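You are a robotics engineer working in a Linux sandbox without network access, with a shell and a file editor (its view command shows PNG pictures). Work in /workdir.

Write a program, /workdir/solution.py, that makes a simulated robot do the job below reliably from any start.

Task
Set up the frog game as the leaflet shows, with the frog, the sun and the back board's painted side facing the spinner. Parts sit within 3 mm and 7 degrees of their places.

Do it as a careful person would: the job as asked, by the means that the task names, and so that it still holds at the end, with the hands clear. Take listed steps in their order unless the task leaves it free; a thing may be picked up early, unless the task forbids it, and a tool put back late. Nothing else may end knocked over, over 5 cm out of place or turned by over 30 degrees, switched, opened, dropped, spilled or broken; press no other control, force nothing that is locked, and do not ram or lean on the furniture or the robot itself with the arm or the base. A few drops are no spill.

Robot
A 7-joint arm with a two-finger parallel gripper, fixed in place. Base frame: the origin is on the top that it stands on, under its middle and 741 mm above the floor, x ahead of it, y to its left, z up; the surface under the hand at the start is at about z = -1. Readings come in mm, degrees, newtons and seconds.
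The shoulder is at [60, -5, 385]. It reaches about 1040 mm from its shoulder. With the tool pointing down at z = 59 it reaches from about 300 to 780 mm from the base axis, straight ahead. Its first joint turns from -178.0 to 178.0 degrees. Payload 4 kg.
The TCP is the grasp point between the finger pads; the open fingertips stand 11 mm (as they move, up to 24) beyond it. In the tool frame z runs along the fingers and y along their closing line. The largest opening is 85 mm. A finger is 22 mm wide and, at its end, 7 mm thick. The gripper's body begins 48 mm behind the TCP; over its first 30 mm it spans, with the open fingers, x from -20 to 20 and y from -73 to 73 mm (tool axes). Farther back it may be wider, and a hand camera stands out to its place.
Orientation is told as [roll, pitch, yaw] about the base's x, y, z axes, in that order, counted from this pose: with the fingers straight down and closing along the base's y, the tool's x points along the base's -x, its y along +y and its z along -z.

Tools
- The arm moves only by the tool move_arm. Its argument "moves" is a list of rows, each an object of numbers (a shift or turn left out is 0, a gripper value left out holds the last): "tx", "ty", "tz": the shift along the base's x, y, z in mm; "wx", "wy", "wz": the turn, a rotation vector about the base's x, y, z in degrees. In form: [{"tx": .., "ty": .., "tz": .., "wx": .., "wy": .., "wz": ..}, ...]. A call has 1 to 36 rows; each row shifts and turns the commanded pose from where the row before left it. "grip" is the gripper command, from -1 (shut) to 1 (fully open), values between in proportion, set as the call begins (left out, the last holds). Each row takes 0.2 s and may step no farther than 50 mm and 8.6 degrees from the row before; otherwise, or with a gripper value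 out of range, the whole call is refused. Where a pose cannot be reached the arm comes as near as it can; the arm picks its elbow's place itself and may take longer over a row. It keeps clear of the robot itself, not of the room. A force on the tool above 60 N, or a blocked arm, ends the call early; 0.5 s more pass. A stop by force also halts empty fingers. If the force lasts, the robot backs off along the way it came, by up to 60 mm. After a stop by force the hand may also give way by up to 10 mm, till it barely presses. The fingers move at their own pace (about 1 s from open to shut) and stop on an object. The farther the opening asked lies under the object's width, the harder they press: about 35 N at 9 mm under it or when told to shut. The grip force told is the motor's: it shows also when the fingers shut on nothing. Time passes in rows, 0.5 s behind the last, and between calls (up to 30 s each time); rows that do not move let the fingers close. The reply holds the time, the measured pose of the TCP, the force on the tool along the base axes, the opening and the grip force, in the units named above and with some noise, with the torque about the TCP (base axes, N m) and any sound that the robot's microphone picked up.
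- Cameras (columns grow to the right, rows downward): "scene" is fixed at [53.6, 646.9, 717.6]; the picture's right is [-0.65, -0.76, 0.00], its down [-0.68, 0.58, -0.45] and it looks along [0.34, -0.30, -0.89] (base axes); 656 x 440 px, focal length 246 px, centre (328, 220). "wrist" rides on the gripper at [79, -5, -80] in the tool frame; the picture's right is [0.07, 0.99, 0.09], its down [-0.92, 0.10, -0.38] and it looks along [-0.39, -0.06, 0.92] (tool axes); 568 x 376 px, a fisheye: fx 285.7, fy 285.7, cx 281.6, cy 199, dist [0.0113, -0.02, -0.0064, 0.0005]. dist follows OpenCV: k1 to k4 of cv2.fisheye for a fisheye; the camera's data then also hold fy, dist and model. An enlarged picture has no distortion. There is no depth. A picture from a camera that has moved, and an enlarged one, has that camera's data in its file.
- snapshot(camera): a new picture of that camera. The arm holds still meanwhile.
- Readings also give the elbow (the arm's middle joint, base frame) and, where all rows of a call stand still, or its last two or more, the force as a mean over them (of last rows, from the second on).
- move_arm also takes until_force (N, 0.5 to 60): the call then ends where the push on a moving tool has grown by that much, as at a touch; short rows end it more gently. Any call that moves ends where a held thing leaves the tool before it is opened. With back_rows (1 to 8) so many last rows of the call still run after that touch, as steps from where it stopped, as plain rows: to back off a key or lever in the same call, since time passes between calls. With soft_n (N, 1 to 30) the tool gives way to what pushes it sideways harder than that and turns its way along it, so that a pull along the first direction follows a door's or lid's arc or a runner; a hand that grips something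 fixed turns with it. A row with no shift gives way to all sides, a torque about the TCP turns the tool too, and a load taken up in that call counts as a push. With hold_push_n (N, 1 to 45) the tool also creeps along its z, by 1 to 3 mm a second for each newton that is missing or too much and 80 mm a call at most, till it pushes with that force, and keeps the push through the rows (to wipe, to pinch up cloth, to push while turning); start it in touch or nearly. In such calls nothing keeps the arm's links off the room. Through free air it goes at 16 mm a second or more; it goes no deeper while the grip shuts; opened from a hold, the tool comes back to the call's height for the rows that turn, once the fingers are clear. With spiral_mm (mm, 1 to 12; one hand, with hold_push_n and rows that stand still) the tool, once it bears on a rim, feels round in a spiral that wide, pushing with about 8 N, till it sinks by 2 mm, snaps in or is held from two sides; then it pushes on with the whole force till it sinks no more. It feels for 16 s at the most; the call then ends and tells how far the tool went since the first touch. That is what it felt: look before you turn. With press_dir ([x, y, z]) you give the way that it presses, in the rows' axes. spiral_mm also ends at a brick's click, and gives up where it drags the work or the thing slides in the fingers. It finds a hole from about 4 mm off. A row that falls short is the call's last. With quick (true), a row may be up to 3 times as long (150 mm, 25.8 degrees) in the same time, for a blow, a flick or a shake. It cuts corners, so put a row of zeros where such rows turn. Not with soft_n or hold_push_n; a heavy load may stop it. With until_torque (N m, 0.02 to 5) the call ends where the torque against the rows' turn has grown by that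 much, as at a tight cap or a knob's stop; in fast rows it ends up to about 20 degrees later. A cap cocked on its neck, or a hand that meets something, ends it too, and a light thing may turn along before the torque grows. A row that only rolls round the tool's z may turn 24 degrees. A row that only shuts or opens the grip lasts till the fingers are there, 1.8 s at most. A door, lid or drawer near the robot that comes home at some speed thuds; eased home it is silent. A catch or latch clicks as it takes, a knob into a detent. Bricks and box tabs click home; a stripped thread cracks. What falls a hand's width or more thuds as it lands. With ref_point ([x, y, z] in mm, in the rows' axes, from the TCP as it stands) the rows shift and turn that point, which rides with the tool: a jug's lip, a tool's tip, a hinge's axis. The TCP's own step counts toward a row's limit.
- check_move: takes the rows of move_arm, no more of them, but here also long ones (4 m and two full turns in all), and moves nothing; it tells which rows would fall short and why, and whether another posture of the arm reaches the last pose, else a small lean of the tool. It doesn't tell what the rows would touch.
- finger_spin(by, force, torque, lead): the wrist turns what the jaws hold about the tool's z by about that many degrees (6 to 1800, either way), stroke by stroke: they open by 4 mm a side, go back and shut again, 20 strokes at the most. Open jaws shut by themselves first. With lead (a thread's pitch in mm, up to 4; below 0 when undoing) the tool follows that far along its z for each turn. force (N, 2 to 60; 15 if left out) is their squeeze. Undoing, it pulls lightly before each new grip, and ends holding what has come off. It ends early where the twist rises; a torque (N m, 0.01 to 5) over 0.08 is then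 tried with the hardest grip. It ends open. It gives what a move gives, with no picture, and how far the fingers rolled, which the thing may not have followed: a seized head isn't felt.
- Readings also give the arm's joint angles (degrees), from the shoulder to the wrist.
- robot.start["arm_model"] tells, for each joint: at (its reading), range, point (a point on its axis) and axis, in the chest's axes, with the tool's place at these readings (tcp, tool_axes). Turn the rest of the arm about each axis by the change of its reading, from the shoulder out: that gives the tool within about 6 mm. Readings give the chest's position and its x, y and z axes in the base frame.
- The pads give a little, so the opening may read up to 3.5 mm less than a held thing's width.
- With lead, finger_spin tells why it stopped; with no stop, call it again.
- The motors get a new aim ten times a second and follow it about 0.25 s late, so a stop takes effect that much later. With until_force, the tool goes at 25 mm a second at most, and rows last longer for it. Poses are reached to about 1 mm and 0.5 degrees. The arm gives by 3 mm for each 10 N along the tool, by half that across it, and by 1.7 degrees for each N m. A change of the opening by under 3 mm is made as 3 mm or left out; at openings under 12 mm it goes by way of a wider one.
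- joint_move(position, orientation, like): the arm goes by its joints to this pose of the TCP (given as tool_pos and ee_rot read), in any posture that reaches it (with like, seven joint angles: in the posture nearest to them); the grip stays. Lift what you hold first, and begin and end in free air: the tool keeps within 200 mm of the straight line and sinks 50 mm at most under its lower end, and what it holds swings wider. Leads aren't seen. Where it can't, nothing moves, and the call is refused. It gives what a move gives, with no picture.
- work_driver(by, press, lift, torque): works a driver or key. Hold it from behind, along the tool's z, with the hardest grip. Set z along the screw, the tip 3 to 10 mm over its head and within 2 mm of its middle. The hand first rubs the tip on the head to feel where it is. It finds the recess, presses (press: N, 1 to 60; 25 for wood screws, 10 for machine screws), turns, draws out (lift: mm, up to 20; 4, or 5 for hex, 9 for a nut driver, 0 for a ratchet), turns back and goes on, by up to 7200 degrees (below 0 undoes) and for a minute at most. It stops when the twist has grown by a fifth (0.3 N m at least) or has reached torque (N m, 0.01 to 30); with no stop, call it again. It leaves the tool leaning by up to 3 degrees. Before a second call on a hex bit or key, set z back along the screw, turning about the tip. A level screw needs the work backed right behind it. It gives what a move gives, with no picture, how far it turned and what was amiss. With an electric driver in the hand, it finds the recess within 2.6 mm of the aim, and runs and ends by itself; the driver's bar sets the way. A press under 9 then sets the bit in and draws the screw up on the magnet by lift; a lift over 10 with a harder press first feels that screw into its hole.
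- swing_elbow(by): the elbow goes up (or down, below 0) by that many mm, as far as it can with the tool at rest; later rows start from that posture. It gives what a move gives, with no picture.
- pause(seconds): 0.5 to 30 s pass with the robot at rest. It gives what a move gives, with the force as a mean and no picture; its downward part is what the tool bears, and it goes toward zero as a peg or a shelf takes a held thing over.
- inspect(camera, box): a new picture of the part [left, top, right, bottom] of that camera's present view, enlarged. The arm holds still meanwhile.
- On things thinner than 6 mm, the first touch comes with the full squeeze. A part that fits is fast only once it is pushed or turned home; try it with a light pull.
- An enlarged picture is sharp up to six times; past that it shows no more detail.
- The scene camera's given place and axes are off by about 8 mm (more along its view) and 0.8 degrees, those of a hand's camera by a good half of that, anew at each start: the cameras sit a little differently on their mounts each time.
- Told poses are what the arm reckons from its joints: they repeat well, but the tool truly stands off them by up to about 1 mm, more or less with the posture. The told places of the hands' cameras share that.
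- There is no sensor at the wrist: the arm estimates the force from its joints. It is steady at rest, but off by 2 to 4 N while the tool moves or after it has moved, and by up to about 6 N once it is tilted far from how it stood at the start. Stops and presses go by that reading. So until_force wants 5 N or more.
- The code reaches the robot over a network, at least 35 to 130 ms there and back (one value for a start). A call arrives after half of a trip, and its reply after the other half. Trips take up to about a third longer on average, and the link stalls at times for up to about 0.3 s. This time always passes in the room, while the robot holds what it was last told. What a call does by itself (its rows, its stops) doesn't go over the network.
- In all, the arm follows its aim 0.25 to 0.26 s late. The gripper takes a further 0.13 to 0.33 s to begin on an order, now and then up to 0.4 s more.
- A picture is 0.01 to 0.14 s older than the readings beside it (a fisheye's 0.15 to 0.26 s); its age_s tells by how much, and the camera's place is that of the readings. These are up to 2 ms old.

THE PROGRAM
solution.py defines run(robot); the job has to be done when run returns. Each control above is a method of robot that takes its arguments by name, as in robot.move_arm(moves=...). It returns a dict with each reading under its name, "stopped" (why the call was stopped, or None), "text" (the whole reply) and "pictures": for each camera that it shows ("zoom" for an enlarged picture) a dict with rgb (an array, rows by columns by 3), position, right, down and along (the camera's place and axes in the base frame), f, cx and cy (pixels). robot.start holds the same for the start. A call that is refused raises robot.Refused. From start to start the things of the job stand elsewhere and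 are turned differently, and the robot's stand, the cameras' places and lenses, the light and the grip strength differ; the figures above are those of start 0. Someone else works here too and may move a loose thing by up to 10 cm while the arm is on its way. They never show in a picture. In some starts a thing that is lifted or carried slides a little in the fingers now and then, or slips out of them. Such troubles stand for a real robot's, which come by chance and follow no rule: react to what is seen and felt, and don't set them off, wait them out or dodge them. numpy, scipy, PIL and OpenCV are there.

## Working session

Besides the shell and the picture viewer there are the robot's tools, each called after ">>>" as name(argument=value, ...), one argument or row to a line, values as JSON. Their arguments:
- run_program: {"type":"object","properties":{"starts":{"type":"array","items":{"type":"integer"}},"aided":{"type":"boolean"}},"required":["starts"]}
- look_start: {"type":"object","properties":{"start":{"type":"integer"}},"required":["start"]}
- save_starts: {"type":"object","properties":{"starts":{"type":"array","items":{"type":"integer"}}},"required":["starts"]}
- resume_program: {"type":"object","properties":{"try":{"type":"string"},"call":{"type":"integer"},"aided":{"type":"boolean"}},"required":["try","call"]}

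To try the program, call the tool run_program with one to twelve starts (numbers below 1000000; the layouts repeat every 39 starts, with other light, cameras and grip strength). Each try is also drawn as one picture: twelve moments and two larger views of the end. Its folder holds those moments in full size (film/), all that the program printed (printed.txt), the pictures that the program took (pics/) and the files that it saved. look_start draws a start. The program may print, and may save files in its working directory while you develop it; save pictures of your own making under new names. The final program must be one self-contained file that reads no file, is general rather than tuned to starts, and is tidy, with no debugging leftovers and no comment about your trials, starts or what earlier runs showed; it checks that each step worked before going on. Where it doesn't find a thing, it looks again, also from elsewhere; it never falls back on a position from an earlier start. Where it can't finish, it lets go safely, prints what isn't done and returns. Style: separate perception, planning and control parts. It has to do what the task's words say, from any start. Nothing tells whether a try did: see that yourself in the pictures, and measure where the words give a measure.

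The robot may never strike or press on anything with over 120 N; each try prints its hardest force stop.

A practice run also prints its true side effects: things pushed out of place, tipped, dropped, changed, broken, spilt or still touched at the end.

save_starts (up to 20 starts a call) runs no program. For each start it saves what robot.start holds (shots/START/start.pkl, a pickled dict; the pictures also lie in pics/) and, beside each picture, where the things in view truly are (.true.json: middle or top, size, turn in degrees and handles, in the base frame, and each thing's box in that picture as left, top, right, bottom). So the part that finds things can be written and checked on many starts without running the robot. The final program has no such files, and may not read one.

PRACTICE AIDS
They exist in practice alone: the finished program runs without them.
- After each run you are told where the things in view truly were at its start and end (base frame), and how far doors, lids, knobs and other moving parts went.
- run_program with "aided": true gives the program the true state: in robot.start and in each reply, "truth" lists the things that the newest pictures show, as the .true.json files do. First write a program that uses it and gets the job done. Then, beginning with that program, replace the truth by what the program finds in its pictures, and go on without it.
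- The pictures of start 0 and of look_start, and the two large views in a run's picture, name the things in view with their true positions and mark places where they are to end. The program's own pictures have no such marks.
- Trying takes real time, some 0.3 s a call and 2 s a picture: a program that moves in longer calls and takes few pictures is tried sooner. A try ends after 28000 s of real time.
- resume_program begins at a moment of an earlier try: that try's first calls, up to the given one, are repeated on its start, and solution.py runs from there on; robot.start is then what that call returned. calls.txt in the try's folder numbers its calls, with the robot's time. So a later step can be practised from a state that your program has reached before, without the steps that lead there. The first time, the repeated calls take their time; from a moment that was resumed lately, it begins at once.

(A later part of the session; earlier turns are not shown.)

```bash
cd /workdir && cat src/20_camera* src/30_parts*
```

```text
# ======================================================================================
# Perception: pictures and edge fitting
# ======================================================================================

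def camera_pose(picture):
    pose = shift(*picture["position"])
    axes = np.column_stack([picture[name] for name in ("right", "down", "along")])
    pose[:3, :3] = Rotation.from_matrix(axes).as_matrix()
    return pose


class HandCamera:
    """The wrist camera's lens, its told place on the tool, and the error of that place."""

    def __init__(self, picture, tool):
        self.told = inverse(tool) @ camera_pose(picture)
        self.error = np.eye(4)
        self.strangeness = None
        self.focal = picture["f"]
        self.centre = np.array([picture["cx"], picture["cy"]])
        self.distortion = picture["dist"]
        self.size = np.array(picture["rgb"].shape[1::-1])

    @property
    def mount(self):
        return self.told @ self.error

    def frame(self, points):
        """The box in the fisheye picture around points given in the tool frame."""
        rays = apply(inverse(self.mount), points).reshape(-1, 3)
        angle = np.minimum(np.arctan2(np.hypot(rays[:, 0], rays[:, 1]), rays[:, 2]), 0.78)
        bent = angle * (1 + sum(k * angle ** (2 * i + 2) for i, k in enumerate(self.distortion)))
        pixels = self.centre + self.focal * bent[:, None] * unit(rays[:, :2])
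        low = np.clip(pixels.min(axis=0), 0, self.size - 40)
        high = np.clip(pixels.max(axis=0), low + 40, self.size)
        return [float(v) for v in (*low, *high)]


class View:
    """An enlarged, distortion-free picture from the wrist camera."""

    def __init__(self, picture, camera, gap):
        self.rgb = picture["rgb"].astype(np.float32)
        self.focal = picture["f"]
        self.centre = np.array([picture["cx"], picture["cy"]]) - 0.5
        self.size = np.array(self.rgb.shape[1::-1])
        self.tool = camera_pose(picture) @ inverse(camera.told)
        self.camera = camera
        self.hand = Thing(hand_shape(round(gap)), self.tool)
        self.paints = {}

    @property
    def pose(self):
        return self.tool @ self.camera.mount

    def pixels(self, rays):
        """Where points given in the camera's frame show."""
        return rays[..., :2] / np.maximum(rays[..., 2:], 1.0) * self.focal + self.centre

    def project(self, points):
        return self.pixels(apply(inverse(self.pose), points))

    def shows(self, rays, blockers=(), margin=1.5):
        """Which points, given in the camera's frame, are in the picture and in plain sight."""
        pixels = self.pixels(rays)
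        seen = np.all((pixels > 4) & (pixels < self.size - 5), axis=1) & (rays[:, 2] > 20)
        eye, points = self.pose[:3, 3], apply(self.pose, rays)
        for thing in [self.hand, *blockers]:
            seen[seen] = ~thing.hides(eye, points[seen], margin)
        return seen


def sample(image, pixels):
    """The image's values at a 2-D array of pixel positions."""
    pixels = pixels.astype(np.float32)
    return cv2.remap(image, pixels[..., 0], pixels[..., 1], cv2.INTER_LINEAR,
                     borderMode=cv2.BORDER_REPLICATE)


@dataclass
class Edges:
    """Model points, with the places and normals of the picture edges that were found for them."""
    points: np.ndarray
    pixels: np.ndarray
    normals: np.ndarray
    sought: int
    share: float


def trace(view, points, pixels, normals, seen, reach, strength):
    """Looks along the normal of each seen point, within a reach in pixels, for the best edge.

    strength(view, lines) rates every spot on the lines; 1 and more counts as an edge.
    """
    points, pixels, normals = points[seen], pixels[seen], normals[seen]
    if not len(points):
        return Edges(points, pixels, normals, 0, 0.0)
    steps = np.arange(-np.ceil(reach) - 5, np.ceil(reach) + 5.1, 0.5)
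    rating = strength(view, pixels[:, None] + steps[:, None] * normals[:, None])[:, 9:-9]
    steps = steps[10:-10]
    before, level, after = rating[:, :-2], rating[:, 1:-1], rating[:, 2:]
    peaks = (level >= before) & (level > after) & (level >= 1)
    best = np.argmax(peaks * np.sqrt(np.abs(level)) * np.exp(-0.7 * (steps / reach) ** 2), axis=1)
    found = peaks[np.arange(len(best)), best]
    before, level, after = (values[found, best[found]] for values in (before, level, after))
    offset = steps[best[found]] + 0.25 * (before - after) / (before - 2 * level + after)
    return Edges(points[found], pixels[found] + offset[:, None] * normals[found], normals[found],
                 len(points), seen.mean())


@dataclass
class Fit:
    """A fit's values, its counts of points, and how many whole outlines were in sight."""
    values: np.ndarray
    matched: int
    sought: int
    coverage: float

    @property
    def support(self):
        """The share of the visible outline that lies on picture edges."""
        return self.matched / max(self.sought, 12)


def fit_edges(views, place, find, spreads, reaches):
    """Fits values so that a model's edges fall on those in the pictures.

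    place(values, index) gives the model's pose in a view's camera frame, and find(view, pose,
    reach) the edges near it. The values start at 0 and are expected within their spreads; the
    search narrows through the reaches (mm).
    """
    spreads = np.asarray(spreads, float)
    values = np.zeros(len(spreads))

    def misses(trial, edges):
        rows = []
        for index, (view, found) in enumerate(zip(views, edges)):
            rays = apply(place(trial, index), found.points)
            rows.append(np.sum((view.pixels(rays) - found.pixels) * found.normals, axis=1))
        return np.concatenate(rows)

    for reach in reaches:
        edges, grain = [], []
        for index, view in enumerate(views):
            pose = place(values, index)
            edges.append(find(view, pose, reach))
            grain.append(apply(pose, edges[-1].points)[:, 2] / view.focal)
        grain = np.concatenate(grain)
        tolerance = np.maximum(0.5, 0.25 * reach / grain)
        for _ in range(3):
            miss = misses(values, edges)
            slopes = np.column_stack([(misses(values + step, edges) - miss) / 1e-3
                                      for step in np.diag(spreads * 1e-3)])
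            weighted = slopes.T * (0.1 / (tolerance ** 2 + miss ** 2))
            values = values - spreads * np.linalg.solve(weighted @ slopes + np.eye(len(values)),
                                                        weighted @ miss + values / spreads)
    close = np.abs(misses(values, edges)) < np.maximum(1.2, 0.5 / grain)
    return Fit(values, int(close.sum()), sum(found.sought for found in edges),
               sum(found.share for found in edges))


# ======================================================================================
# Perception: the deck
# ======================================================================================

RIMS, RIMS_INWARD = deck_rims()


def darkening(view, lines):
    light = sample(view.rgb, lines)[..., 1]
    return -gaussian_filter1d(light, 1.6, axis=1, order=1) / 1.2


def rim_edges(view, pose, reach, blockers=()):
    """The rims of the deck's holes; the pose includes the deck's scale."""
    pixels, along, across = (view.pixels(apply(pose, RIMS + 0.1 * step))
                             for step in (0, np.cross(RIMS_INWARD, UP), RIMS_INWARD))
    normals = unit((along - pixels)[:, ::-1] * [1, -1])
    normals *= np.sign(np.sum(normals * (across - pixels), axis=1, keepdims=True))
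    return trace(view, RIMS, pixels, normals, view.shows(apply(pose, RIMS), blockers),
                 max(2.5, reach * view.focal / max(pose[2, 3], 80)), darkening)


def scaled(scale):
    return np.diag([scale, scale, scale, 1.0])


def spot_deck(view, around, reach, scales):
    """The rough pose and scale that best explain the green in a picture, level with a point."""
    cell, half, low, height = 4.0, 50, around[:2] - reach, around[2]
    grid = np.dstack(np.meshgrid(*[np.arange(0, 2 * reach, cell)] * 2)) + low
    pixels = view.project(np.dstack([grid, np.full(grid.shape[:2], height)]))
    red, green, blue = np.moveaxis(np.log(sample(cv2.blur(view.rgb, (2, 2)), pixels) + 8), -1, 0)
    top = np.clip((green - red) / 0.25, 0, 1) * (green > blue - 0.15)
    top = (top * np.all((pixels > 0) & (pixels < view.size), axis=-1)).astype(np.float32)
    x, y = np.meshgrid(*[np.arange(-200.0, 201.0)] * 2)
    outside = np.maximum(np.abs(x) - DECK_HALF[0], np.abs(y) - DECK_HALF[1])
    pattern = np.select([outside < 0, outside < 18], [1.0, -1.5], 0.0).astype(np.float32)
    for hole_x, hole_y, radius in ROUND_HOLES:
        pattern[np.hypot(np.abs(x) - hole_x, y - hole_y) < radius] = -3.0
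    pattern = cv2.blur(pattern, (4, 4))
    best = (-np.inf, None, None)
    for scale, yaw in itertools.product(scales, range(0, 360, 4)):
        warp = turn(z=yaw)[:2, :2] * scale / cell
        template = cv2.warpAffine(pattern, np.c_[warp, half - warp @ [200, 200]], (2 * half + 1,) * 2)
        _, score, _, corner = cv2.minMaxLoc(cv2.matchTemplate(top, template / float(scale) ** 2, cv2.TM_CCORR))
        if score > best[0]:
            best = (score, shift(*(np.add(corner, half) * cell + low), height) @ turn(z=yaw), scale)
    return best[1:]


def fit_deck(views, pose, scale, blockers=(), spreads=(8, 8, 0.05, 0.001, 0.001, 4)):
    """The deck's pose near a guess, and the fit."""
    cameras = [inverse(view.pose) for view in views]
    fit = fit_edges(views, lambda values, i: cameras[i] @ moved(pose, values) @ scaled(scale),
                    functools.partial(rim_edges, blockers=blockers), spreads, (8, 5, 3, 1.5, 0.8))
    return moved(pose, fit.values), fit


@dataclass
class Sighting:
    """The deck's pose and scale as they seem in one view, and the rims seen in it."""
    view: View
    pose: np.ndarray
    scale: float
    rims: Edges


def sight_deck(view, around, reach):
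    """The deck in a view from a camera that is not yet calibrated, or None."""
    pose, scale = spot_deck(view, around, reach, np.arange(0.82, 1.2, 0.06))
    seeming, fit = fit_deck([view], pose, scale, spreads=(10, 10, 20, 2, 2, 5))
    if fit.support < 0.6 or fit.coverage < 0.4:
        return None
    return Sighting(view, pose, scale, rim_edges(view, inverse(view.pose) @ seeming @ scaled(scale), 0.8))


def calibrate(sightings):
    """Finds the camera's mounting error together with the deck's pose and scale.

    Each view may also be off a little by itself, as the arm's told poses are.
    """
    rims = {sighting.view: sighting.rims for sighting in sightings}
    cameras = [inverse(view.pose) for view in rims]
    pose, scale = sightings[0].pose, sightings[0].scale

    def placed(values):
        return moved(pose, np.r_[values[6:9], 0, 0, values[9]])

    def place(values, i):
        return (inverse(nudge(values[:6] + values[11 + 6 * i:17 + 6 * i])) @ cameras[i]
                @ placed(values) @ scaled(scale + values[10]))

    spreads = [10, 10, 20, 1.5, 1.5, 1.5, 30, 30, 30, 8, 0.2]
    spreads += [0.25, 0.25, 0.25, 0.06, 0.06, 0.06] * len(rims)
    fit = fit_edges(list(rims), place, lambda view, *_: rims[view], spreads, (40, 20, 10, 5, 2, 1, 0.8))
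    return nudge(fit.values[:6]), placed(fit.values), scale + fit.values[10], fit


# ======================================================================================
# Perception: the parts
# ======================================================================================

def chroma(view):
    """How red and how yellow each pixel is, whatever its brightness."""
    red, green, blue = np.moveaxis(np.log(cv2.GaussianBlur(view.rgb, (0, 0), 1.0) + 8), -1, 0)
    return red - green, green - blue


def ramp(values, start, end):
    return np.clip((values - start) / (end - start), 0, 1)


CHROMA_CELL, CHROMA_CELLS = 0.015, 256


def chroma_cells(values):
    return tuple(np.clip(np.divide(values, CHROMA_CELL) + CHROMA_CELLS / 2, 0, CHROMA_CELLS - 1).astype(int))


def strangeness_table(views):
    """For each chroma cell, how far it is from the background colours that fill the views."""
    counts = np.zeros((CHROMA_CELLS, CHROMA_CELLS))
    for view in views:
        np.add.at(counts, chroma_cells(chroma(view)), 1)
    rare = np.uint8(counts < 0.002 * counts.sum())
    return cv2.distanceTransform(rare, cv2.DIST_L2, 5) * CHROMA_CELL


def paint_map(view, paint):
    """How surely each pixel wears a paint, from 0 to 1."""
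    if not view.paints:
        redness, yellowness = chroma(view)
        strange = view.camera.strangeness[chroma_cells((redness, yellowness))]
        blue = ramp(strange, 0.04, 0.14) * ramp(-redness, 0.0, 0.08) * ramp(-yellowness, 0.04, 0.16)
        red = ramp(strange, 0.1, 0.25) * ramp(redness - 0.3 * yellowness, 0.35, 0.55)
        gold = (ramp(strange, 0.06, 0.2) * ramp(yellowness - redness, 0.2, 0.4)
                * ramp(yellowness, 0.35, 0.55) * ramp(redness, -0.22, -0.08))
        brown = (ramp(strange, 0.03, 0.08) * ramp(redness, 0.13, 0.22) * ramp(yellowness, 0.0, 0.1)
                 * (1 - gold) * ramp(redness - 0.3 * yellowness, 0.75, 0.6))
        view.paints = dict(blue=blue, red=red, gold=gold, brown=brown)
    return view.paints[paint]


def silhouette(shape, pixels, size, count):
    """The mask of a shape's first pieces, given the pixels of its corners."""
    mask = np.zeros(size[::-1], np.uint8)
    fine = np.round(np.clip(pixels, -4000, 4000) * 16).astype(np.int32)
    for first, last in zip(shape.starts[:count], shape.starts[1:]):
        cv2.fillConvexPoly(mask, cv2.convexHull(fine[first:last]), 1, shift=4)
    return mask


def outline(shape, view, pose, count):
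    """Points of the shape on the outline of its first pieces, and the outward normals there."""
    pixels = view.pixels(apply(pose, shape.corners))
    spacing = max(3.0, min(np.ptp(pixels, axis=0).max(), 700) / 70)
    points, normals = [], []
    for first, last in zip(shape.starts[:count], shape.starts[1:]):
        loop = first + cv2.convexHull(pixels[first:last].astype(np.float32), returnPoints=False)[:, 0]
        ends = np.c_[loop, np.roll(loop, -1)]
        sides = pixels[ends[:, 1]] - pixels[ends[:, 0]]
        marks = np.r_[0, np.cumsum(np.minimum(np.linalg.norm(sides, axis=1), 2000))]
        along = np.interp(np.arange(spacing / 2, marks[-1], spacing), marks, np.arange(len(marks)))
        side = along.astype(int)
        start, end = shape.corners[ends[side].T]
        points.append(start + (end - start) * (along - side)[:, None])
        normals.append(unit(sides[side, ::-1] * [1, -1]))
    points, normals = np.vstack(points), np.vstack(normals)
    if not len(points):
        return points, normals
    beyond = view.pixels(apply(pose, points))[:, None] + normals[:, None] * [[2.0], [4.0]]
    outer = ~sample(silhouette(shape, pixels, view.size, count), beyond).any(axis=1)
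    return points[outer], normals[outer]


def part_edges(view, pose, reach, part, count, blockers):
    """Picture edges along a part's outline; those with its paint on the inside count most."""
    def strength(view, lines):
        colours = np.sqrt(sample(view.rgb, lines) + 8)
        contrast = np.linalg.norm(gaussian_filter1d(colours, 2.2, axis=1, order=1), axis=2) / 0.06
        paint = np.pad(sample(paint_map(view, part.kind.paint), lines), ((0, 0), (6, 6)), "edge")
        return contrast * (0.5 + paint[:, :-12]) * (1 - 0.8 * paint[:, 12:])

    points, normals = outline(part.shape, view, pose, count)
    rays = apply(pose, points)
    depth = max(apply(pose, part.shape.middle)[2], 80)
    return trace(view, points, view.pixels(rays), normals, view.shows(rays, blockers),
                 max(2.5, reach * view.focal / depth), strength)


def tilt_of(pose):
    return angle_between(pose[:3, 2], UP)


def fit_part(part, views, pose, blockers, tilt=12.0, reaches=(5, 3, 2, 1.2, 0.7)):
    """A part's pose near a guess, and the fit; tilt is the doubt about how it leans.

    Each view may be off a little by itself, as the arm's told poses are.
    """
    middle = shift(*part.shape.middle)
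    cameras = [inverse(view.pose) for view in views]

    def placed(values):
        return moved(pose @ middle, values) @ inverse(middle)

    def seeming(values, i):
        return shift(*values[6 + 2 * i:8 + 2 * i]) @ cameras[i] @ placed(values)

    count = part.shape.unsunk if tilt_of(pose) < 30 else len(part.shape.pieces)
    fit = fit_edges(views, seeming, functools.partial(part_edges, part=part, count=count, blockers=blockers),
                    [6, 6, 6, tilt, tilt, 12] + [0.3, 0.3] * len(views), reaches)
    return placed(fit.values), fit


def settle_part(part, views, pose, blockers):
    """Fits a part freely, then as standing upright if it nearly does; gives pose and fit."""
    wide = max(5.0, part.shape.radius / 10)
    pose, fit = fit_part(part, views, pose, blockers, reaches=np.geomspace(wide, 0.7, 6))
    pose = min((pose @ same for same in part.kind.symmetries), key=lambda p: round(tilt_of(p)))
    if tilt_of(pose) < 3.0:
        middle = shift(*part.shape.middle)
        level = moved(pose @ middle, np.r_[0, 0, 0, rotvec(swing(pose[:3, 2], UP))]) @ inverse(middle)
        level, level_fit = fit_part(part, views, level, blockers, 0.01, (1.5, 0.7))
        if level_fit.support > fit.support - 0.08:
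            return level, level_fit
    return pose, fit


def fit_held(part, view, hold, grip_point, rounded):
    """A held part's pose in the tool frame, near a guess, and the support for it.

    One picture tells the distance poorly, so the part may also just seem a little off in size.
    """
    pivot, middle = shift(*grip_point), shift(*part.shape.middle)
    from_tool = inverse(view.camera.mount)

    def placed(values):
        return pivot @ nudge(values) @ inverse(pivot) @ hold

    def seeming(values, _):
        return from_tool @ placed(values) @ middle @ scaled(1 + values[6]) @ inverse(middle)

    askew = 4.0 if rounded else 0.4
    fit = fit_edges([view], seeming,
                    functools.partial(part_edges, part=part, count=len(part.shape.pieces), blockers=()),
                    [2, 0.4, 3, askew, 6, askew, 0.04], (6, 4, 2.5, 1.5, 1, 0.6))
    return placed(fit.values), fit.support


def front_votes(part, views, pose, blockers):
    """Above 0 if the views show the painted side where the pose has it, below if opposite."""
    votes = 0.0
    for (vote, side), view in itertools.product(zip((1, -1), TWO_WAYS), views):
        marked, plain = (apply(inverse(view.pose) @ pose @ side, np.multiply(points, part.shape.scale))
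                         for points in part.kind.marks)
        seen = view.shows(marked, blockers) & view.shows(plain, blockers)
        facing = unit(marked.mean(axis=0)) @ (inverse(view.pose) @ pose @ side)[:3, 1]
        if facing > 0.25 and seen.mean() > 0.6:
            colours = np.log(sample(view.rgb, view.pixels(np.array([marked[seen], plain[seen]]))) + 8)
            bluer = np.median(np.subtract(*(colours[..., 2] - colours[..., 0])))
            votes += vote * facing * (2 if bluer > 0.28 else -1 if abs(bluer) < 0.14 else 0)
    return votes


def paint_spots(views, part, low, high, blockers):
    """Places in a box where the views agree on a part's paint, the clearest first."""
    paint, size = part.kind.paint, min(part.shape.radius, 60)
    axes = [np.arange(start, end + 1, 7.0) for start, end in zip(low, high)]
    points = np.stack(np.meshgrid(*axes, indexing="ij"), axis=-1).reshape(-1, 3)
    levels, witnesses = np.zeros(len(points)), np.zeros(len(points))
    for view in views:
        rays = apply(inverse(view.pose), points)
        seen = view.shows(rays, blockers)
        if seen.any():
            blur = size / 4 * view.focal / np.median(rays[seen, 2])
            columns, rows = view.pixels(rays[seen]).astype(int).T
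            smooth = cv2.GaussianBlur(paint_map(view, paint), (0, 0), blur)
            levels[seen] += np.log(smooth[rows, columns] + 0.01)
            witnesses += seen
    levels = np.exp(levels / np.maximum(witnesses, 1)) * np.minimum(witnesses, 2) / 2
    spots = []
    while levels.max() > 0.12 and len(spots) < 6:
        spots.append(points[levels.argmax()])
        levels[np.hypot(*(points - spots[-1])[:, :2].T) < 1.3 * size] = 0
    return spots


class Window:
    """A small, coarse copy of a view's paint map around a spot, for matching silhouettes."""
    HALF, PATTERN = 52, 28

    def __init__(self, view, part, spot, blockers):
        self.view, self.shape, self.spot = view, part.shape, spot
        self.from_base = inverse(view.pose)
        ray = apply(self.from_base, spot)
        self.step = part.shape.radius / 22 * view.focal * np.linalg.norm(ray) / ray[2] ** 2
        self.centre = view.pixels(ray)
        ticks = np.arange(-self.HALF, self.HALF + 1) * self.step
        pixels = self.centre + np.dstack(np.meshgrid(ticks, ticks))
        rays = np.dstack([(pixels - view.centre) / view.focal, np.ones(pixels.shape[:2])])
        near = unit(rays.reshape(-1, 3)) * (np.linalg.norm(ray) - min(part.shape.radius, 40))
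        seen = view.shows(near, blockers).reshape(pixels.shape[:2])
        paint = cv2.GaussianBlur(paint_map(view, part.kind.paint), (0, 0), 0.4 * self.step)
        self.paint = (sample(paint, pixels) - 0.5) * seen
        self.weight = seen[self.HALF - 12:self.HALF + 13, self.HALF - 12:self.HALF + 13].mean()

    def offsets(self, points):
        return (self.view.pixels(apply(self.from_base, self.spot + points)) - self.centre) / self.step

    def match(self, corners):
        """For each shift, how well paint inside and none around fits the turned shape."""
        size = 2 * self.PATTERN + 1
        fine = silhouette(self.shape, 3 * (self.offsets(corners) + self.PATTERN) + 1,
                          (3 * size, 3 * size), self.shape.painted)
        inside = cv2.resize(fine.astype(np.float32), (size, size), interpolation=cv2.INTER_AREA)
        around = cv2.dilate(inside, np.ones((7, 7))) - inside
        pattern = inside / max(inside.sum(), 1) - around / max(around.sum(), 1)
        return cv2.matchTemplate(self.paint, pattern, cv2.TM_CCORR)


def match_part(part, views, spot, attitudes, blockers):
    """For each attitude the best place near a spot, as (likeness, pose), the best first."""
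    facing = [view for view in views if angle_between(view.pose[:3, 2], spot - view.pose[:3, 3]) < 60]
    windows = [Window(view, part, spot, blockers) for view in facing]
    windows = [window for window in windows if window.weight > 0.3]
    if not windows:
        return []
    ticks = np.linspace(-0.8, 0.8, 21) * part.shape.radius
    shifts = np.array(list(itertools.product(ticks, ticks, np.linspace(-24, 24, 21))))
    lookups = []
    for window in windows:
        span = window.HALF - window.PATTERN
        lookups.append((window.offsets(shifts) + span).astype(np.float32).reshape(441, 21, 2))
    weight = sum(window.weight for window in windows)
    matches = []
    for turned in attitudes:
        corners = apply(turned, part.shape.corners - part.shape.middle)
        likeness = sum(cv2.remap(window.match(corners), lookup, None, cv2.INTER_LINEAR)
                       for window, lookup in zip(windows, lookups))
        pose = shift(*(spot + shifts[likeness.argmax()])) @ turned @ shift(*-part.shape.middle)
        matches.append((likeness.max() / weight, pose))
    return sorted(matches, key=first_of, reverse=True)


def attitudes_of(kind, upright):
    """Turns of a part to try: standing upright, or else lying in any way."""
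    if upright:
        return [turn(z=yaw) for yaw in range(0, 360 if kind is FROG else 180, 6)]
    same = kind.symmetries if kind.marks is None else TWO_WAYS
    ups = []
    for up in unit(sorted(itertools.product(range(-2, 3), repeat=3), key=np.count_nonzero)[1:]):
        if all(angle_between(twin[:3, :3] @ up, other) > 17 for twin in same for other in ups):
            ups.append(up)
    return [turn(z=yaw) @ swing(up, UP) for up in ups for yaw in range(0, 360, 15)]


SURE, LIKELY = 0.72, 0.62


def quality_of(fit):
    """From 0 to 1: how well a fit shows that the part is there."""
    return fit.support * ramp(fit.coverage, 0.3, 1.0)


def locate(part, views, spot, blockers, upright):
    """The pose near a spot that best explains the views, as (quality, pose)."""
    found, tried = [(0.0, None)], []
    matches = match_part(part, views, spot, attitudes_of(part.kind, upright), blockers)
    for likeness, pose in matches:
        if likeness < max(0.25, matches[0][0] - 0.15) or len(tried) == (7 if upright else 14):
            break
        if all(difference(pose, other)[1] > 25 for other in tried):
            tried.append(pose)
            pose, fit = settle_part(part, views, pose, blockers)
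            found.append((quality_of(fit) * ramp(likeness, 0.0, 0.4), pose))
    return max(found, key=first_of)


def relocate(part, views, blockers):
    """A part near its last pose, as (quality, pose): as it was, else standing, else lying."""
    pose, fit = settle_part(part, views, part.pose, blockers)
    best = (quality_of(fit), pose)
    if best[0] < 0.93:
        best = max(best, locate(part, views, part.middle, blockers, True), key=first_of)
    if best[0] < SURE:
        spots = paint_spots(views, part, part.middle - 60, part.middle + 60, blockers)
        for spot in spots[:2]:
            best = max(best, locate(part, views, spot, blockers, False), key=first_of)
    return best


# ======================================================================================
# Perception: the trays and the leaflet
# ======================================================================================

def edge_distances(view):
    """For each of 12 directions, how many pixels it is to an edge that runs that way."""
    colours = cv2.GaussianBlur(np.log(view.rgb + 8), (0, 0), 1.3) * 500
    rates = [cv2.Sobel(colours, cv2.CV_32F, *order) for order in ((1, 0), (0, 1))]
    channel = np.hypot(*rates).argmax(axis=2)[..., None]
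    across, down = (np.take_along_axis(rate, channel, 2)[..., 0].astype(np.int16) for rate in rates)
    edges = cv2.Canny(across, down, 45, 90, L2gradient=True) > 0
    ways = np.degrees(np.arctan2(across, -down))
    return np.array([cv2.distanceTransform(
        np.uint8(~(edges & (np.abs(wrap(2 * (ways - way))) < 26))), cv2.DIST_L2, 3)
        for way in range(0, 180, 15)])


def bare_ground(view, things):
    """Which pixels show none of the things."""
    covered = np.zeros(view.size[::-1], np.uint8)
    for thing in things:
        if apply(inverse(view.pose), thing.corners)[:, 2].min() > 20:
            covered |= silhouette(thing.shape, view.project(thing.corners), view.size, thing.shape.unsunk)
    return cv2.dilate(covered, np.ones((9, 9))) == 0


def spot_outline(views, polygon, guess, things):
    """The pose on the table, near a guess, at which a polygon's sides lie on picture edges."""
    sides = np.repeat(np.roll(polygon, -1, axis=0) - polygon, 10, axis=0)
    points = np.repeat(polygon, 10, axis=0) + sides * np.tile(np.linspace(0.05, 0.95, 10), 4)[:, None]
    maps = [(edge_distances(view), bare_ground(view, things)) for view in views]
    for step, count, turns in ((8.0, 17, range(-30, 31, 3)), (2.0, 5, range(-3, 4))):
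        ticks = np.arange(-count, count + 1) * step
        shifts = np.array(list(itertools.product(ticks, ticks, [0])))
        options = []
        for pose in (guess @ turn(z=yaw) for yaw in turns):
            score = np.zeros(len(shifts))
            for view, (distances, bare) in zip(views, maps):
                pixels, ahead = (view.project(apply(pose, points + lead * sides) + shifts[:, None])
                                 for lead in (0, 0.01))
                way = np.round(heading((ahead - pixels).T).T / 15).astype(int) % 12
                inside = np.all((pixels > 0) & (pixels < view.size - 1), axis=-1)
                columns, rows = np.moveaxis(pixels.astype(int) * inside[..., None], -1, 0)
                slack = 1.2 * step * view.focal / np.linalg.norm(view.pose[:3, 3] - pose[:3, 3])
                nearness = ramp(distances[way, rows, columns], slack, 0)
                score += np.where(inside & bare[rows, columns], nearness, 0.35).sum(axis=1)
            options.append((score.max(), shift(*shifts[score.argmax()]) @ pose))
        guess = max(options, key=first_of)[1]
    return guess
```

```bash
cd /workdir && cat src/40_motion* src/45_grasp* src/50_scene* src/60_arm*
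```

```text
# ======================================================================================
# Planning: reach, clearance, routes and viewpoints
# ======================================================================================

SHOULDER = np.array([60.0, 0.0, 385.0])
UPPER_ARM, FOREARM, HAND = 420.8, 314.4, 309.5
WRIST_RANGE = (256.0, 727.0)
OPEN = 85


def wrist_of(tool):
    return tool[:3, 3] - HAND * tool[:3, 2] - SHOULDER


def posture(tool):
    """The joint angles for a tool pose, with the elbow up."""
    wrist = wrist_of(tool)
    cosine = (wrist @ wrist - UPPER_ARM ** 2 - FOREARM ** 2) / (2 * UPPER_ARM * FOREARM)
    elbow = np.arccos(np.clip(cosine, -1, 1))
    shoulder = (np.arctan2(np.hypot(*wrist[:2]), wrist[2])
                - np.arctan2(FOREARM * np.sin(elbow), UPPER_ARM + FOREARM * np.cos(elbow)))
    shoulder, elbow = np.degrees([shoulder, elbow])
    rest = turn(y=-shoulder - elbow) @ turn(z=-heading(wrist)) @ tool
    roll = (heading(rest[:3, 2]) + 90) % 180 - 90
    rest = turn(z=-roll) @ rest
    bend = heading([rest[2, 2], rest[0, 2]])
    spin = heading(-(turn(y=-bend) @ rest)[:3, 0])
    return np.array([heading(wrist), shoulder, 0.0, elbow, -roll, bend, -spin])


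def strain(tool):
    """How awkward a tool pose is for the arm; infinite if it is out of reach."""
    stretch = np.linalg.norm(wrist_of(tool))
    if not WRIST_RANGE[0] <= stretch <= WRIST_RANGE[1]:
        return np.inf
    radius, bearing, *_, spin = np.abs(to_polar(tool))
    roll, bend, last = np.abs(posture(tool)[4:])
    spin = max(spin, last)
    if bend > 108 or spin > 166 or bearing > 125:
        return np.inf
    return (max(0, stretch - 712) / 15 + max(0, 275 - stretch) / 25 + max(0, 220 - radius) / 40
            + max(0, spin - 135) / 20 + max(0, roll - 45) / 30)


def to_polar(tool):
    """Wrist radius, bearing, TCP height, sideways and inward lean, and spin.

    The last joint is in the middle of its range at spin 0, with the camera on the outer side.
    """
    wrist = wrist_of(tool)
    local = turn(z=-heading(wrist)) @ tool
    lean = swing(-UP, local[:3, 2])
    return np.r_[np.hypot(*wrist[:2]), heading(wrist), tool[2, 3], rotvec(lean)[:2],
                 heading((inverse(lean) @ local)[:3, 0])]


def attitude(bearing, sideways, inward, spin):
    return turn(z=bearing) @ turn(sideways, inward) @ turn(z=spin + 180) @ FINGERS_DOWN


def from_polar(polar):
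    """The tool pose for polar values, with the wrist drawn into the arm's range."""
    radius, bearing, height = polar[:3]
    tool = attitude(bearing, *polar[3:])
    above = height - HAND * tool[2, 2] - SHOULDER[2]
    limits = np.sqrt(np.maximum(np.add(WRIST_RANGE, both(3)) ** 2 - above ** 2, 0))
    tool[:3, 3] = SHOULDER + turn(z=bearing)[:3, 0] * np.clip(radius, *limits) + HAND * tool[:3, 2]
    tool[2, 3] = height
    return tool


def clearance(shape, pose, things, enough=40.0):
    """The least distance from a shape to any of the things, or enough if it is more."""
    least = enough
    for thing in things:
        relative = inverse(pose) @ thing.pose
        if thing.bulky:
            least = min(least, thing.shape.distance(shape, inverse(relative), least))
        else:
            least = min(least, shape.distance(thing.shape, relative, least))
    return least


def polar_steps(corners):
    """Tool poses in short steps along a chain of polar values."""
    poses = []
    for start, end in zip(corners, corners[1:]):
        count = int(np.ceil(np.max(np.abs(end - start) / [20, 2.5, 20, 6, 6, 8])))
        poses += [from_polar(start + (end - start) * (i + 1) / count) for i in range(count)]
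    return poses


def route(start, goal, load, things, margin=10.0):
    """The lowest clear way between tool poses; load lists (shape, pose in the tool frame)."""
    def room(tool):
        return min(clearance(shape, tool @ pose, things, margin) for shape, pose in load)

    first, last = to_polar(start), to_polar(goal)
    for level in np.arange(min(first[2], last[2]), max(first[2], last[2], 400) + 21, 15):
        over = [np.r_[polar[:2], max(level, polar[2]), polar[3:]] for polar in (first, last)]
        if all(room(tool) >= margin for tool in polar_steps(over)):
            return polar_steps([first, *over, last])[:-1] + [goal]
    raise StepFailed("there is no clear way for the hand")


def aimed(tool, mount, target, ray, distance):
    """The tool's attitude, placed so that its camera has the target along a ray of the tool."""
    placed = tool.copy()
    placed[:3, 3] = target - tool[:3, :3] @ (mount[:3, 3] + distance * unit(ray))
    return placed


def viewpoint(now, mount, target, radius, distance, sight, things, spin=None, slack=True):
    """A tool pose from which a ball is in clear view, about along the wanted line of sight.

    With slack, the ball may show off the middle of the picture, so the tool need not lean.
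    """
    spread = np.degrees(np.arctan2(radius, distance))
    free = np.maximum([22 - spread, 42 - spread], 0) * slack
    bearing = heading(target - SHOULDER)
    spin = to_polar(now)[5] if spin is None else spin
    options = []
    for sideways, inward, more in itertools.product((0, -22, 22), (0, -12, -24, -36, -48, 12, 24),
                                                    (0, -30, 30, -60, 60, -90, 90)):
        tool = attitude(bearing, sideways, inward, np.clip(spin + more, -150, 150))
        wanted = tool[:3, :3].T @ sight
        angles = np.clip(np.degrees(np.arctan2(wanted[:2], wanted[2])) + [10, 0], -free, free)
        ray = np.r_[np.tan(np.radians(angles - [10, 0])), 1]
        askew = angle_between(ray, wanted) / 3 + np.hypot(sideways, inward) / 20 + abs(more) / 30
        for farther in (1.0, 1.3, 1.7):
            options.append((askew + 8 * (farther - 1), aimed(tool, mount, target, ray, distance * farther)))
    best = (np.inf, None)
    for cost, tool in sorted(options, key=first_of):
        if cost >= best[0]:
            break
        cost += strain(tool)
        if cost < best[0] and clearance(hand_shape(OPEN), tool, things, 21) > 20:
            best = (cost, tool)
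    if best[1] is None:
        raise StepFailed("there is no place to look from")
    return best[1]


def slanted(bearing, slant):
    """A line of sight that goes down, leaning towards a bearing."""
    return (turn(z=bearing) @ turn(y=-slant))[:3, :3] @ -UP


def fresh_viewpoint(now, mount, part, views, things):
    """The viewpoint that adds most to what the views show of a part."""
    target, radius = part.middle, part.shape.radius
    earlier = [target - view.pose[:3, 3] for view in views]
    probes = target + 0.7 * (part.corners[::len(part.corners) // 24] - target)
    others = [thing for thing in things if thing is not part]
    options = []
    for side in range(0, 360, 45):
        sight = slanted(heading(part.pose[:3, 0]) + side + 15, 33)
        tool = viewpoint(now, mount, target, 0.6 * radius, max(215, 2.3 * radius), sight, things)
        eye = (tool @ mount)[:3, 3]
        hidden = np.any([thing.hides(eye, probes) for thing in others], axis=0).mean()
        apart = min([50] + [angle_between(target - eye, other) for other in earlier])
        facing = abs(unit(target - eye) @ part.pose[:3, 1]) * (part.kind.marks is not None)
        distance, angle = difference(now, tool)
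        effort = distance / 1500 + angle / 400 + strain(tool) / 2
        options.append((effort + 3 * hidden - apart / 40 - min(facing, 0.45), tool))
    return [tool for _, tool in sorted(options, key=first_of)]


def cruising_height(start, goal, things):
    """A height above all loose things that could be pushed into the way between two points."""
    way = np.linspace(start, goal, 12)[:, :2]
    return 12 + max([goal[2]] + [thing.corners[:, 2].max() for thing in things
                                 if np.hypot(*(way - thing.middle[:2]).T).min() < thing.shape.radius + 100])


# ======================================================================================
# Planning: grasps
# ======================================================================================

STANDOFF = 48.0


@dataclass(eq=False)
class Grasp:
    """A way to hold a part: its pose and the grip's point, both in the tool frame."""
    hold: np.ndarray
    point: np.ndarray
    width: float
    grip: Grip
    cost: float

    def tool(self, pose):
        return pose @ inverse(self.hold)


@dataclass
class Transfer:
    """A plan to take a part with a grasp and bring it from a start pose to a goal pose."""
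    cost: float
    grasp: Grasp
    opening: int
    start: np.ndarray
    goal: np.ndarray


@functools.lru_cache(maxsize=None)
def grasps_of(part):
    grasps, scale = [], part.shape.scale
    for grip in part.kind.grips:
        axis, width = np.array(grip.axis, float), grip.width * scale
        for lean, side, (rank, depth) in itertools.product(np.arange(-180, 180, 7.5), both(1),
                                                           enumerate(grip.depths)):
            ahead = turn(*axis * lean)[:3, :3] @ unit(axis * axis[2] - UP)
            point = UP * (fingertip(width) - depth * scale)
            tool = shift(*np.multiply(grip.point, scale))
            tool[:3, :3] = np.column_stack([np.cross(side * axis, ahead), side * axis, ahead])
            grasps.append(Grasp(shift(*point) @ inverse(tool), point, width, grip, grip.cost + 0.5 * rank))
    return grasps


def squared(grasp, hold, scale):
    """The grasp that comes about when the pads close on a part that has a pose in the tool frame."""
    point = apply(hold, np.multiply(grasp.grip.point, scale))
    axis = hold[:3, :3] @ grasp.grip.axis
    centred = point * [1, 0, 1]
    return replace(grasp, point=centred,
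                   hold=shift(*centred) @ swing(axis, axis * [0, 1, 0]) @ shift(*-point) @ hold)


def lean_costs(grasps, poses):
    """For each grasp and pose of the part, the cost of the tool's lean."""
    downward = -np.array([grasp.hold[2, :3] for grasp in grasps]) @ np.array(poses)[:, 2, :3].T
    lean = np.degrees(np.arccos(np.clip(downward, -1, 1)))
    return np.where(lean < 80, (lean / 28) ** 2 + lean / 60, np.inf)


def access(part, pose, grasp, things):
    """The cost of closing on, or letting go of, a part at a pose, and the opening to do it with."""
    tool = grasp.tool(pose)
    cost = max(map(strain, (tool, tool @ shift(z=-STANDOFF), raised(tool, 22))))
    if cost < np.inf and clearance(hand_shape(round(grasp.width)), tool, things, 1.0) >= 0.9:
        loose = [thing for thing in things if not thing.bulky]
        for spare, penalty in ((13, 0.0), (7, 1.0)):
            opening = min(OPEN, round(grasp.width + spare))
            hand, way = hand_shape(opening), [tool @ shift(z=-back) for back in np.linspace(0, STANDOFF, 4)]
            if all(clearance(hand, stop, [Thing(part.shape, pose)] + things, 1.5) >= 1.2 for stop in way):
                room = min(clearance(hand, stop, loose, 6.0) for stop in way)
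                if room > 3 or spare < 10:
                    return cost + penalty + (6 - room) / 3, opening
    return np.inf, OPEN


def transfers(part, starts, goals, things, failed=()):
    """Plans to bring a part from any of the start poses to any of the goals, the best first."""
    grasps, poses = grasps_of(part), starts + goals
    costs = np.array([grasp.cost + sum(1.5 for other in failed if difference(other.hold, grasp.hold)[1] < 12)
                      for grasp in grasps])
    costs = costs[:, None, None] + lean_costs(grasps, starts)[..., None] + lean_costs(grasps, goals)[:, None]
    reach = functools.lru_cache(maxsize=None)(lambda g, p: access(part, poses[p], grasps[g], things))
    ready = []
    for index in np.argsort(costs, axis=None)[:np.isfinite(costs).sum()]:
        g, start, goal = np.unravel_index(index, costs.shape)
        cost = costs[g, start, goal]
        while ready and ready[0][0] <= cost:
            yield heapq.heappop(ready)[2]
        ends = [start, len(starts) + goal][::1 if len(starts) <= len(goals) else -1]
        if all(reach(g, end)[0] < np.inf for end in ends):
            cost += sum(reach(g, end)[0] for end in ends)
            cost += np.ptp([to_polar(grasps[g].tool(poses[end]))[5] for end in ends]) / 400
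            plan = Transfer(cost, grasps[g], reach(g, start)[1], starts[start], goals[goal])
            heapq.heappush(ready, (cost, index, plan))
    yield from (plan for *_, plan in sorted(ready))


def free_poses(part, rest, spots, things):
    """The poses, turned any way on any of the spots, at which a resting part is clear of all else."""
    poses = [spot @ turn(z=yaw) @ rest for spot in spots for yaw in range(0, 360, 30)]
    return [pose for pose in poses if clearance(part.shape, raised(pose, 12), things, 11) > 10]


def detours(part, goals, spots, things, failed=()):
    """Plans to lay a part on a free spot so that it can go on to a goal, or else more upright."""
    rests = sorted((rest for rest in part.shape.rests if tilt_of(rest) < 110), key=tilt_of)
    stopovers = []
    for rest in rests[:1] if part.kind is SPINNER else rests:
        poses = free_poses(part, rest, spots, things)
        if poses and next(transfers(part, [part.pose], poses, things), None):
            stopovers.append(poses)
    for poses in stopovers:
        onward = itertools.islice(transfers(part, poses, goals, things), 12)
        useful = list({id(plan.start): plan.start for plan in onward}.values())
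        if useful:
            yield from itertools.islice(transfers(part, [part.pose], useful, things, failed), 8)
    for poses in stopovers:
        yield from itertools.islice(transfers(part, [part.pose], poses, things, failed), 8)


# ======================================================================================
# What is known of the table
# ======================================================================================

class Scene:
    """The things on the table, as last seen."""

    def __init__(self):
        self.scale = 1.0
        self.table = Thing(TABLE, np.eye(4), True)
        self.stand = Thing(STAND, np.eye(4), True)
        self.deck = Thing(deck_shape(1.0), None, True)
        self.leaflet = Thing(leaflet_shape(), None, True)
        self.unseen = Thing(UNSEEN, None, True)
        self.trays = {}
        self.parts = []
        self.filled = {}

    def furnish(self, deck_pose, scale):
        """Sets the deck's place, the game's size and the table's height; the trays flank the deck."""
        self.scale = scale
        self.deck = Thing(deck_shape(scale), deck_pose, True)
        self.table.pose = self.stand.pose = shift(z=self.ground[2, 3])
        self.trays = {side: Thing(tray_shape(scale, side > 0), self.ground @ shift(side * 260 * scale), True)
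                      for side in (1, -1)}
        self.parts = [Part(seat.kind.make(scale), kind=seat.kind) for seat in SEATS]

    @property
    def ground(self):
        """The deck's frame, lowered to the table."""
        return raised(self.deck.pose, -DECK_HEIGHT * self.scale)

    def things(self, without=None):
        listed = [self.table, self.stand, self.deck, self.leaflet, self.unseen,
                  *self.trays.values(), *self.parts]
        return [thing for thing in listed if thing.pose is not None and thing is not without]

    def loose_things(self, without=None):
        return [thing for thing in self.blockers(without) if thing is not self.leaflet]

    def blockers(self, without=None):
        """The things that can hide a part."""
        return [thing for thing in [self.deck, self.leaflet, *self.parts]
                if thing.pose is not None and thing is not without]

    def move_deck(self, pose):
        change = pose @ inverse(self.deck.pose)
        for thing in [self.deck, *self.filled.values()]:
            thing.pose = change @ thing.pose

    def seat_poses(self, seat):
        pose = self.deck.pose @ shift(*np.multiply(seat.place, self.scale))
        return [pose @ same for same in seat.kind.symmetries]

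    def free_spots(self):
        """Frames on the table in front of the deck where a part may be laid down."""
        return [self.ground @ shift(x, -210) for x in (0, -130, 130)]

    def tray_under(self, point):
        for tray in self.trays.values():
            if np.all(np.abs(apply(inverse(tray.pose), point))[:2] < tray.shape.bounds[0, 1, :2]):
                return tray
        return None

    def areas_around(self, point):
        """Middles of the areas to search for a lost part, from under a point outward."""
        areas = [apply(self.ground, [x, y, 30]) for x in range(-400, 401, 200) for y in (-250, -60, 90)]
        areas = [area for area in areas if 170 < np.hypot(*(area - SHOULDER)[:2]) < 950]
        start = np.r_[point[:2], areas[0][2]]
        return [start] + sorted(areas, key=lambda area: np.linalg.norm(area - start))

    def miss(self, pose, seat):
        """How far a part's pose is from a seat, in mm and degrees. The spinner may spin as it likes."""
        distance, angle = min((difference(pose, goal) for goal in self.seat_poses(seat)),
                              key=lambda miss: miss[1])
        if seat.kind is SPINNER:
            angle = 90 - abs(90 - angle_between(pose[:3, 0], self.deck.pose[:3, 0]))
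        return distance, angle

    def sits(self, pose, seat):
        return pose is not None and np.all(np.less(self.miss(pose, seat), (2.4, 5.5)))


# ======================================================================================
# Control: the arm
# ======================================================================================

def row_between(start, end):
    step = np.r_[end[:3, 3] - start[:3, 3], rotvec(end @ inverse(start))]
    return dict(zip(("tx", "ty", "tz", "wx", "wy", "wz"), map(float, step)))


def rows_through(poses, stride):
    """Rows along a chain of poses, at most stride mm each, that start and end gently."""
    lengths = [max(mm / stride, degrees / 8.0, 1e-6)
               for mm, degrees in map(difference, poses, poses[1:])]
    marks = np.r_[0, np.cumsum(lengths)]
    paces = np.ones(int(np.ceil(marks[-1])))
    if marks[-1] > 1 and stride > 8:
        paces = np.r_[0.25, 0.6, paces[1:], 0.6, 0.25]
    stops = [poses[0]]
    for mark in np.cumsum(paces) / paces.sum() * marks[-1]:
        i = min(np.searchsorted(marks, mark) - 1, len(lengths) - 1)
        whole = np.array(list(row_between(poses[i], poses[i + 1]).values()))
        stops.append(moved(poses[i], whole * (mark - marks[i]) / lengths[i]))
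    return list(map(row_between, stops, stops[1:]))


STILL = {"tx": 0.0}


class Arm:
    """Moves the robot and keeps its latest readings."""

    def __init__(self, robot):
        self.robot = robot
        self.held = self.grasp = None
        self.settled = True
        self.read(robot.start)
        self.camera = HandCamera(robot.start["pictures"]["wrist"], self.tool)

    def read(self, reply):
        turned = Rotation.from_euler("xyz", reply["ee_rot"], degrees=True).as_rotvec(degrees=True)
        self.tool = nudge(np.r_[reply["tool_pos"], turned]) @ FINGERS_DOWN
        self.gap = reply["finger_gap"]
        self.joints = np.array(reply["joint angles"])
        self.stopped = reply["stopped"]
        if self.held and ("left the tool" in (self.stopped or "") or self.gap < 1.0):
            self.held.last_seen = self.carried()[0].middle
            self.held = None
            raise StepFailed("it slipped out of the fingers")

    def hand(self):
        return hand_shape(round(self.gap)), self.tool

    def carried(self):
        """The held part as a thing at its present place, in a list that may be empty."""
        return [Thing(self.held.shape, self.tool @ self.grasp.hold)] if self.held else []

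    def load(self):
        """The shapes that move with the tool, and their poses in its frame."""
        held = [(self.held.shape, self.grasp.hold)] if self.held else []
        return [(self.hand()[0], np.eye(4))] + held

    def send(self, rows, **options):
        self.settled = False
        for first in range(0, len(rows), 36):
            self.read(self.robot.move_arm(moves=rows[first:first + 36], **options))
            if self.stopped:
                break

    def follow(self, poses, stride=40.0):
        """Goes through free air along the poses, and checks that the tool arrives."""
        self.send(rows_through([self.tool, *poses], stride))
        distance, angle = difference(self.tool, poses[-1])
        if self.stopped or distance > 8 or angle > 4:
            raise StepFailed(f"a move ended {distance:.0f} mm and {angle:.0f} degrees short"
                             f" ({self.stopped or 'out of reach'})")

    def can_follow(self, *legs):
        """Whether the arm can go along chains of poses, one after the other."""
        stops = [self.tool]
        for leg in legs:
            stops += leg[::-1 - len(leg) // 17][::-1]
        try:
            reply = self.robot.check_move(moves=list(map(row_between, stops, stops[1:])))
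        except self.robot.Refused:
            return False
        return "would fall short" not in reply

    def feel(self, goal, force, stride=5.0):
        """Goes straight towards a pose till the tool meets a force; tells whether it met it."""
        self.send(rows_through([self.tool, goal], stride), until_force=force)
        return self.stopped is not None

    def trim(self, goal):
        """Takes out what friction in the joints leaves of the way to a pose."""
        for _ in range(4):
            if np.hypot(*(goal - self.tool)[:2, 3]) < 0.45 and difference(self.tool, goal)[1] < 0.5:
                break
            self.send([{name: 0.5 * step for name, step in row_between(self.tool, goal).items()}])

    def search_hole(self, force):
        """Presses the held part down and feels round for its hole."""
        self.send([STILL] * 2, hold_push_n=force, spiral_mm=4.5, press_dir=[0, 0, -1])

    def unwind(self, goal):
        """Goes by the joints to a pose in free air, in the elbow-up posture, if there is a way."""
        angles = Rotation.from_matrix((goal @ FINGERS_DOWN)[:3, :3]).as_euler("xyz", degrees=True)
        self.settled = False
        with contextlib.suppress(self.robot.Refused):
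            self.read(self.robot.joint_move(position=goal[:3, 3].tolist(), orientation=angles.tolist(),
                                            like=posture(goal).tolist()))

    def rise(self, height):
        """Goes straight up to a height, drawing in if the arm is too short."""
        polar = to_polar(self.tool)
        if polar[2] < height - 1:
            way = polar_steps([polar, np.r_[polar[:2], height, polar[3:]]])
            self.send(rows_through([self.tool, *way], 30))

    def relax(self, bearing):
        """Goes high above the table, with all joints near the middle of their ranges."""
        self.rise(400)
        self.unwind(from_polar([500, bearing, 480, 0, 0, 0]))

    def open(self, gap):
        self.held = None
        if abs(gap - self.gap) > 1:
            self.send([STILL], grip=float(np.clip(2 * gap / OPEN - 1, -1, 1)))

    def shut(self):
        self.send([STILL], grip=-1.0)

    def picture(self, points):
        """An enlarged picture that takes in the points, once the arm is at rest."""
        if not self.settled:
            self.read(self.robot.pause(seconds=0.5))
            self.settled = True
        frame = self.camera.frame(apply(inverse(self.tool), points))
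        return View(self.robot.inspect(camera="wrist", box=frame)["pictures"]["zoom"],
                    self.camera, self.gap)
```

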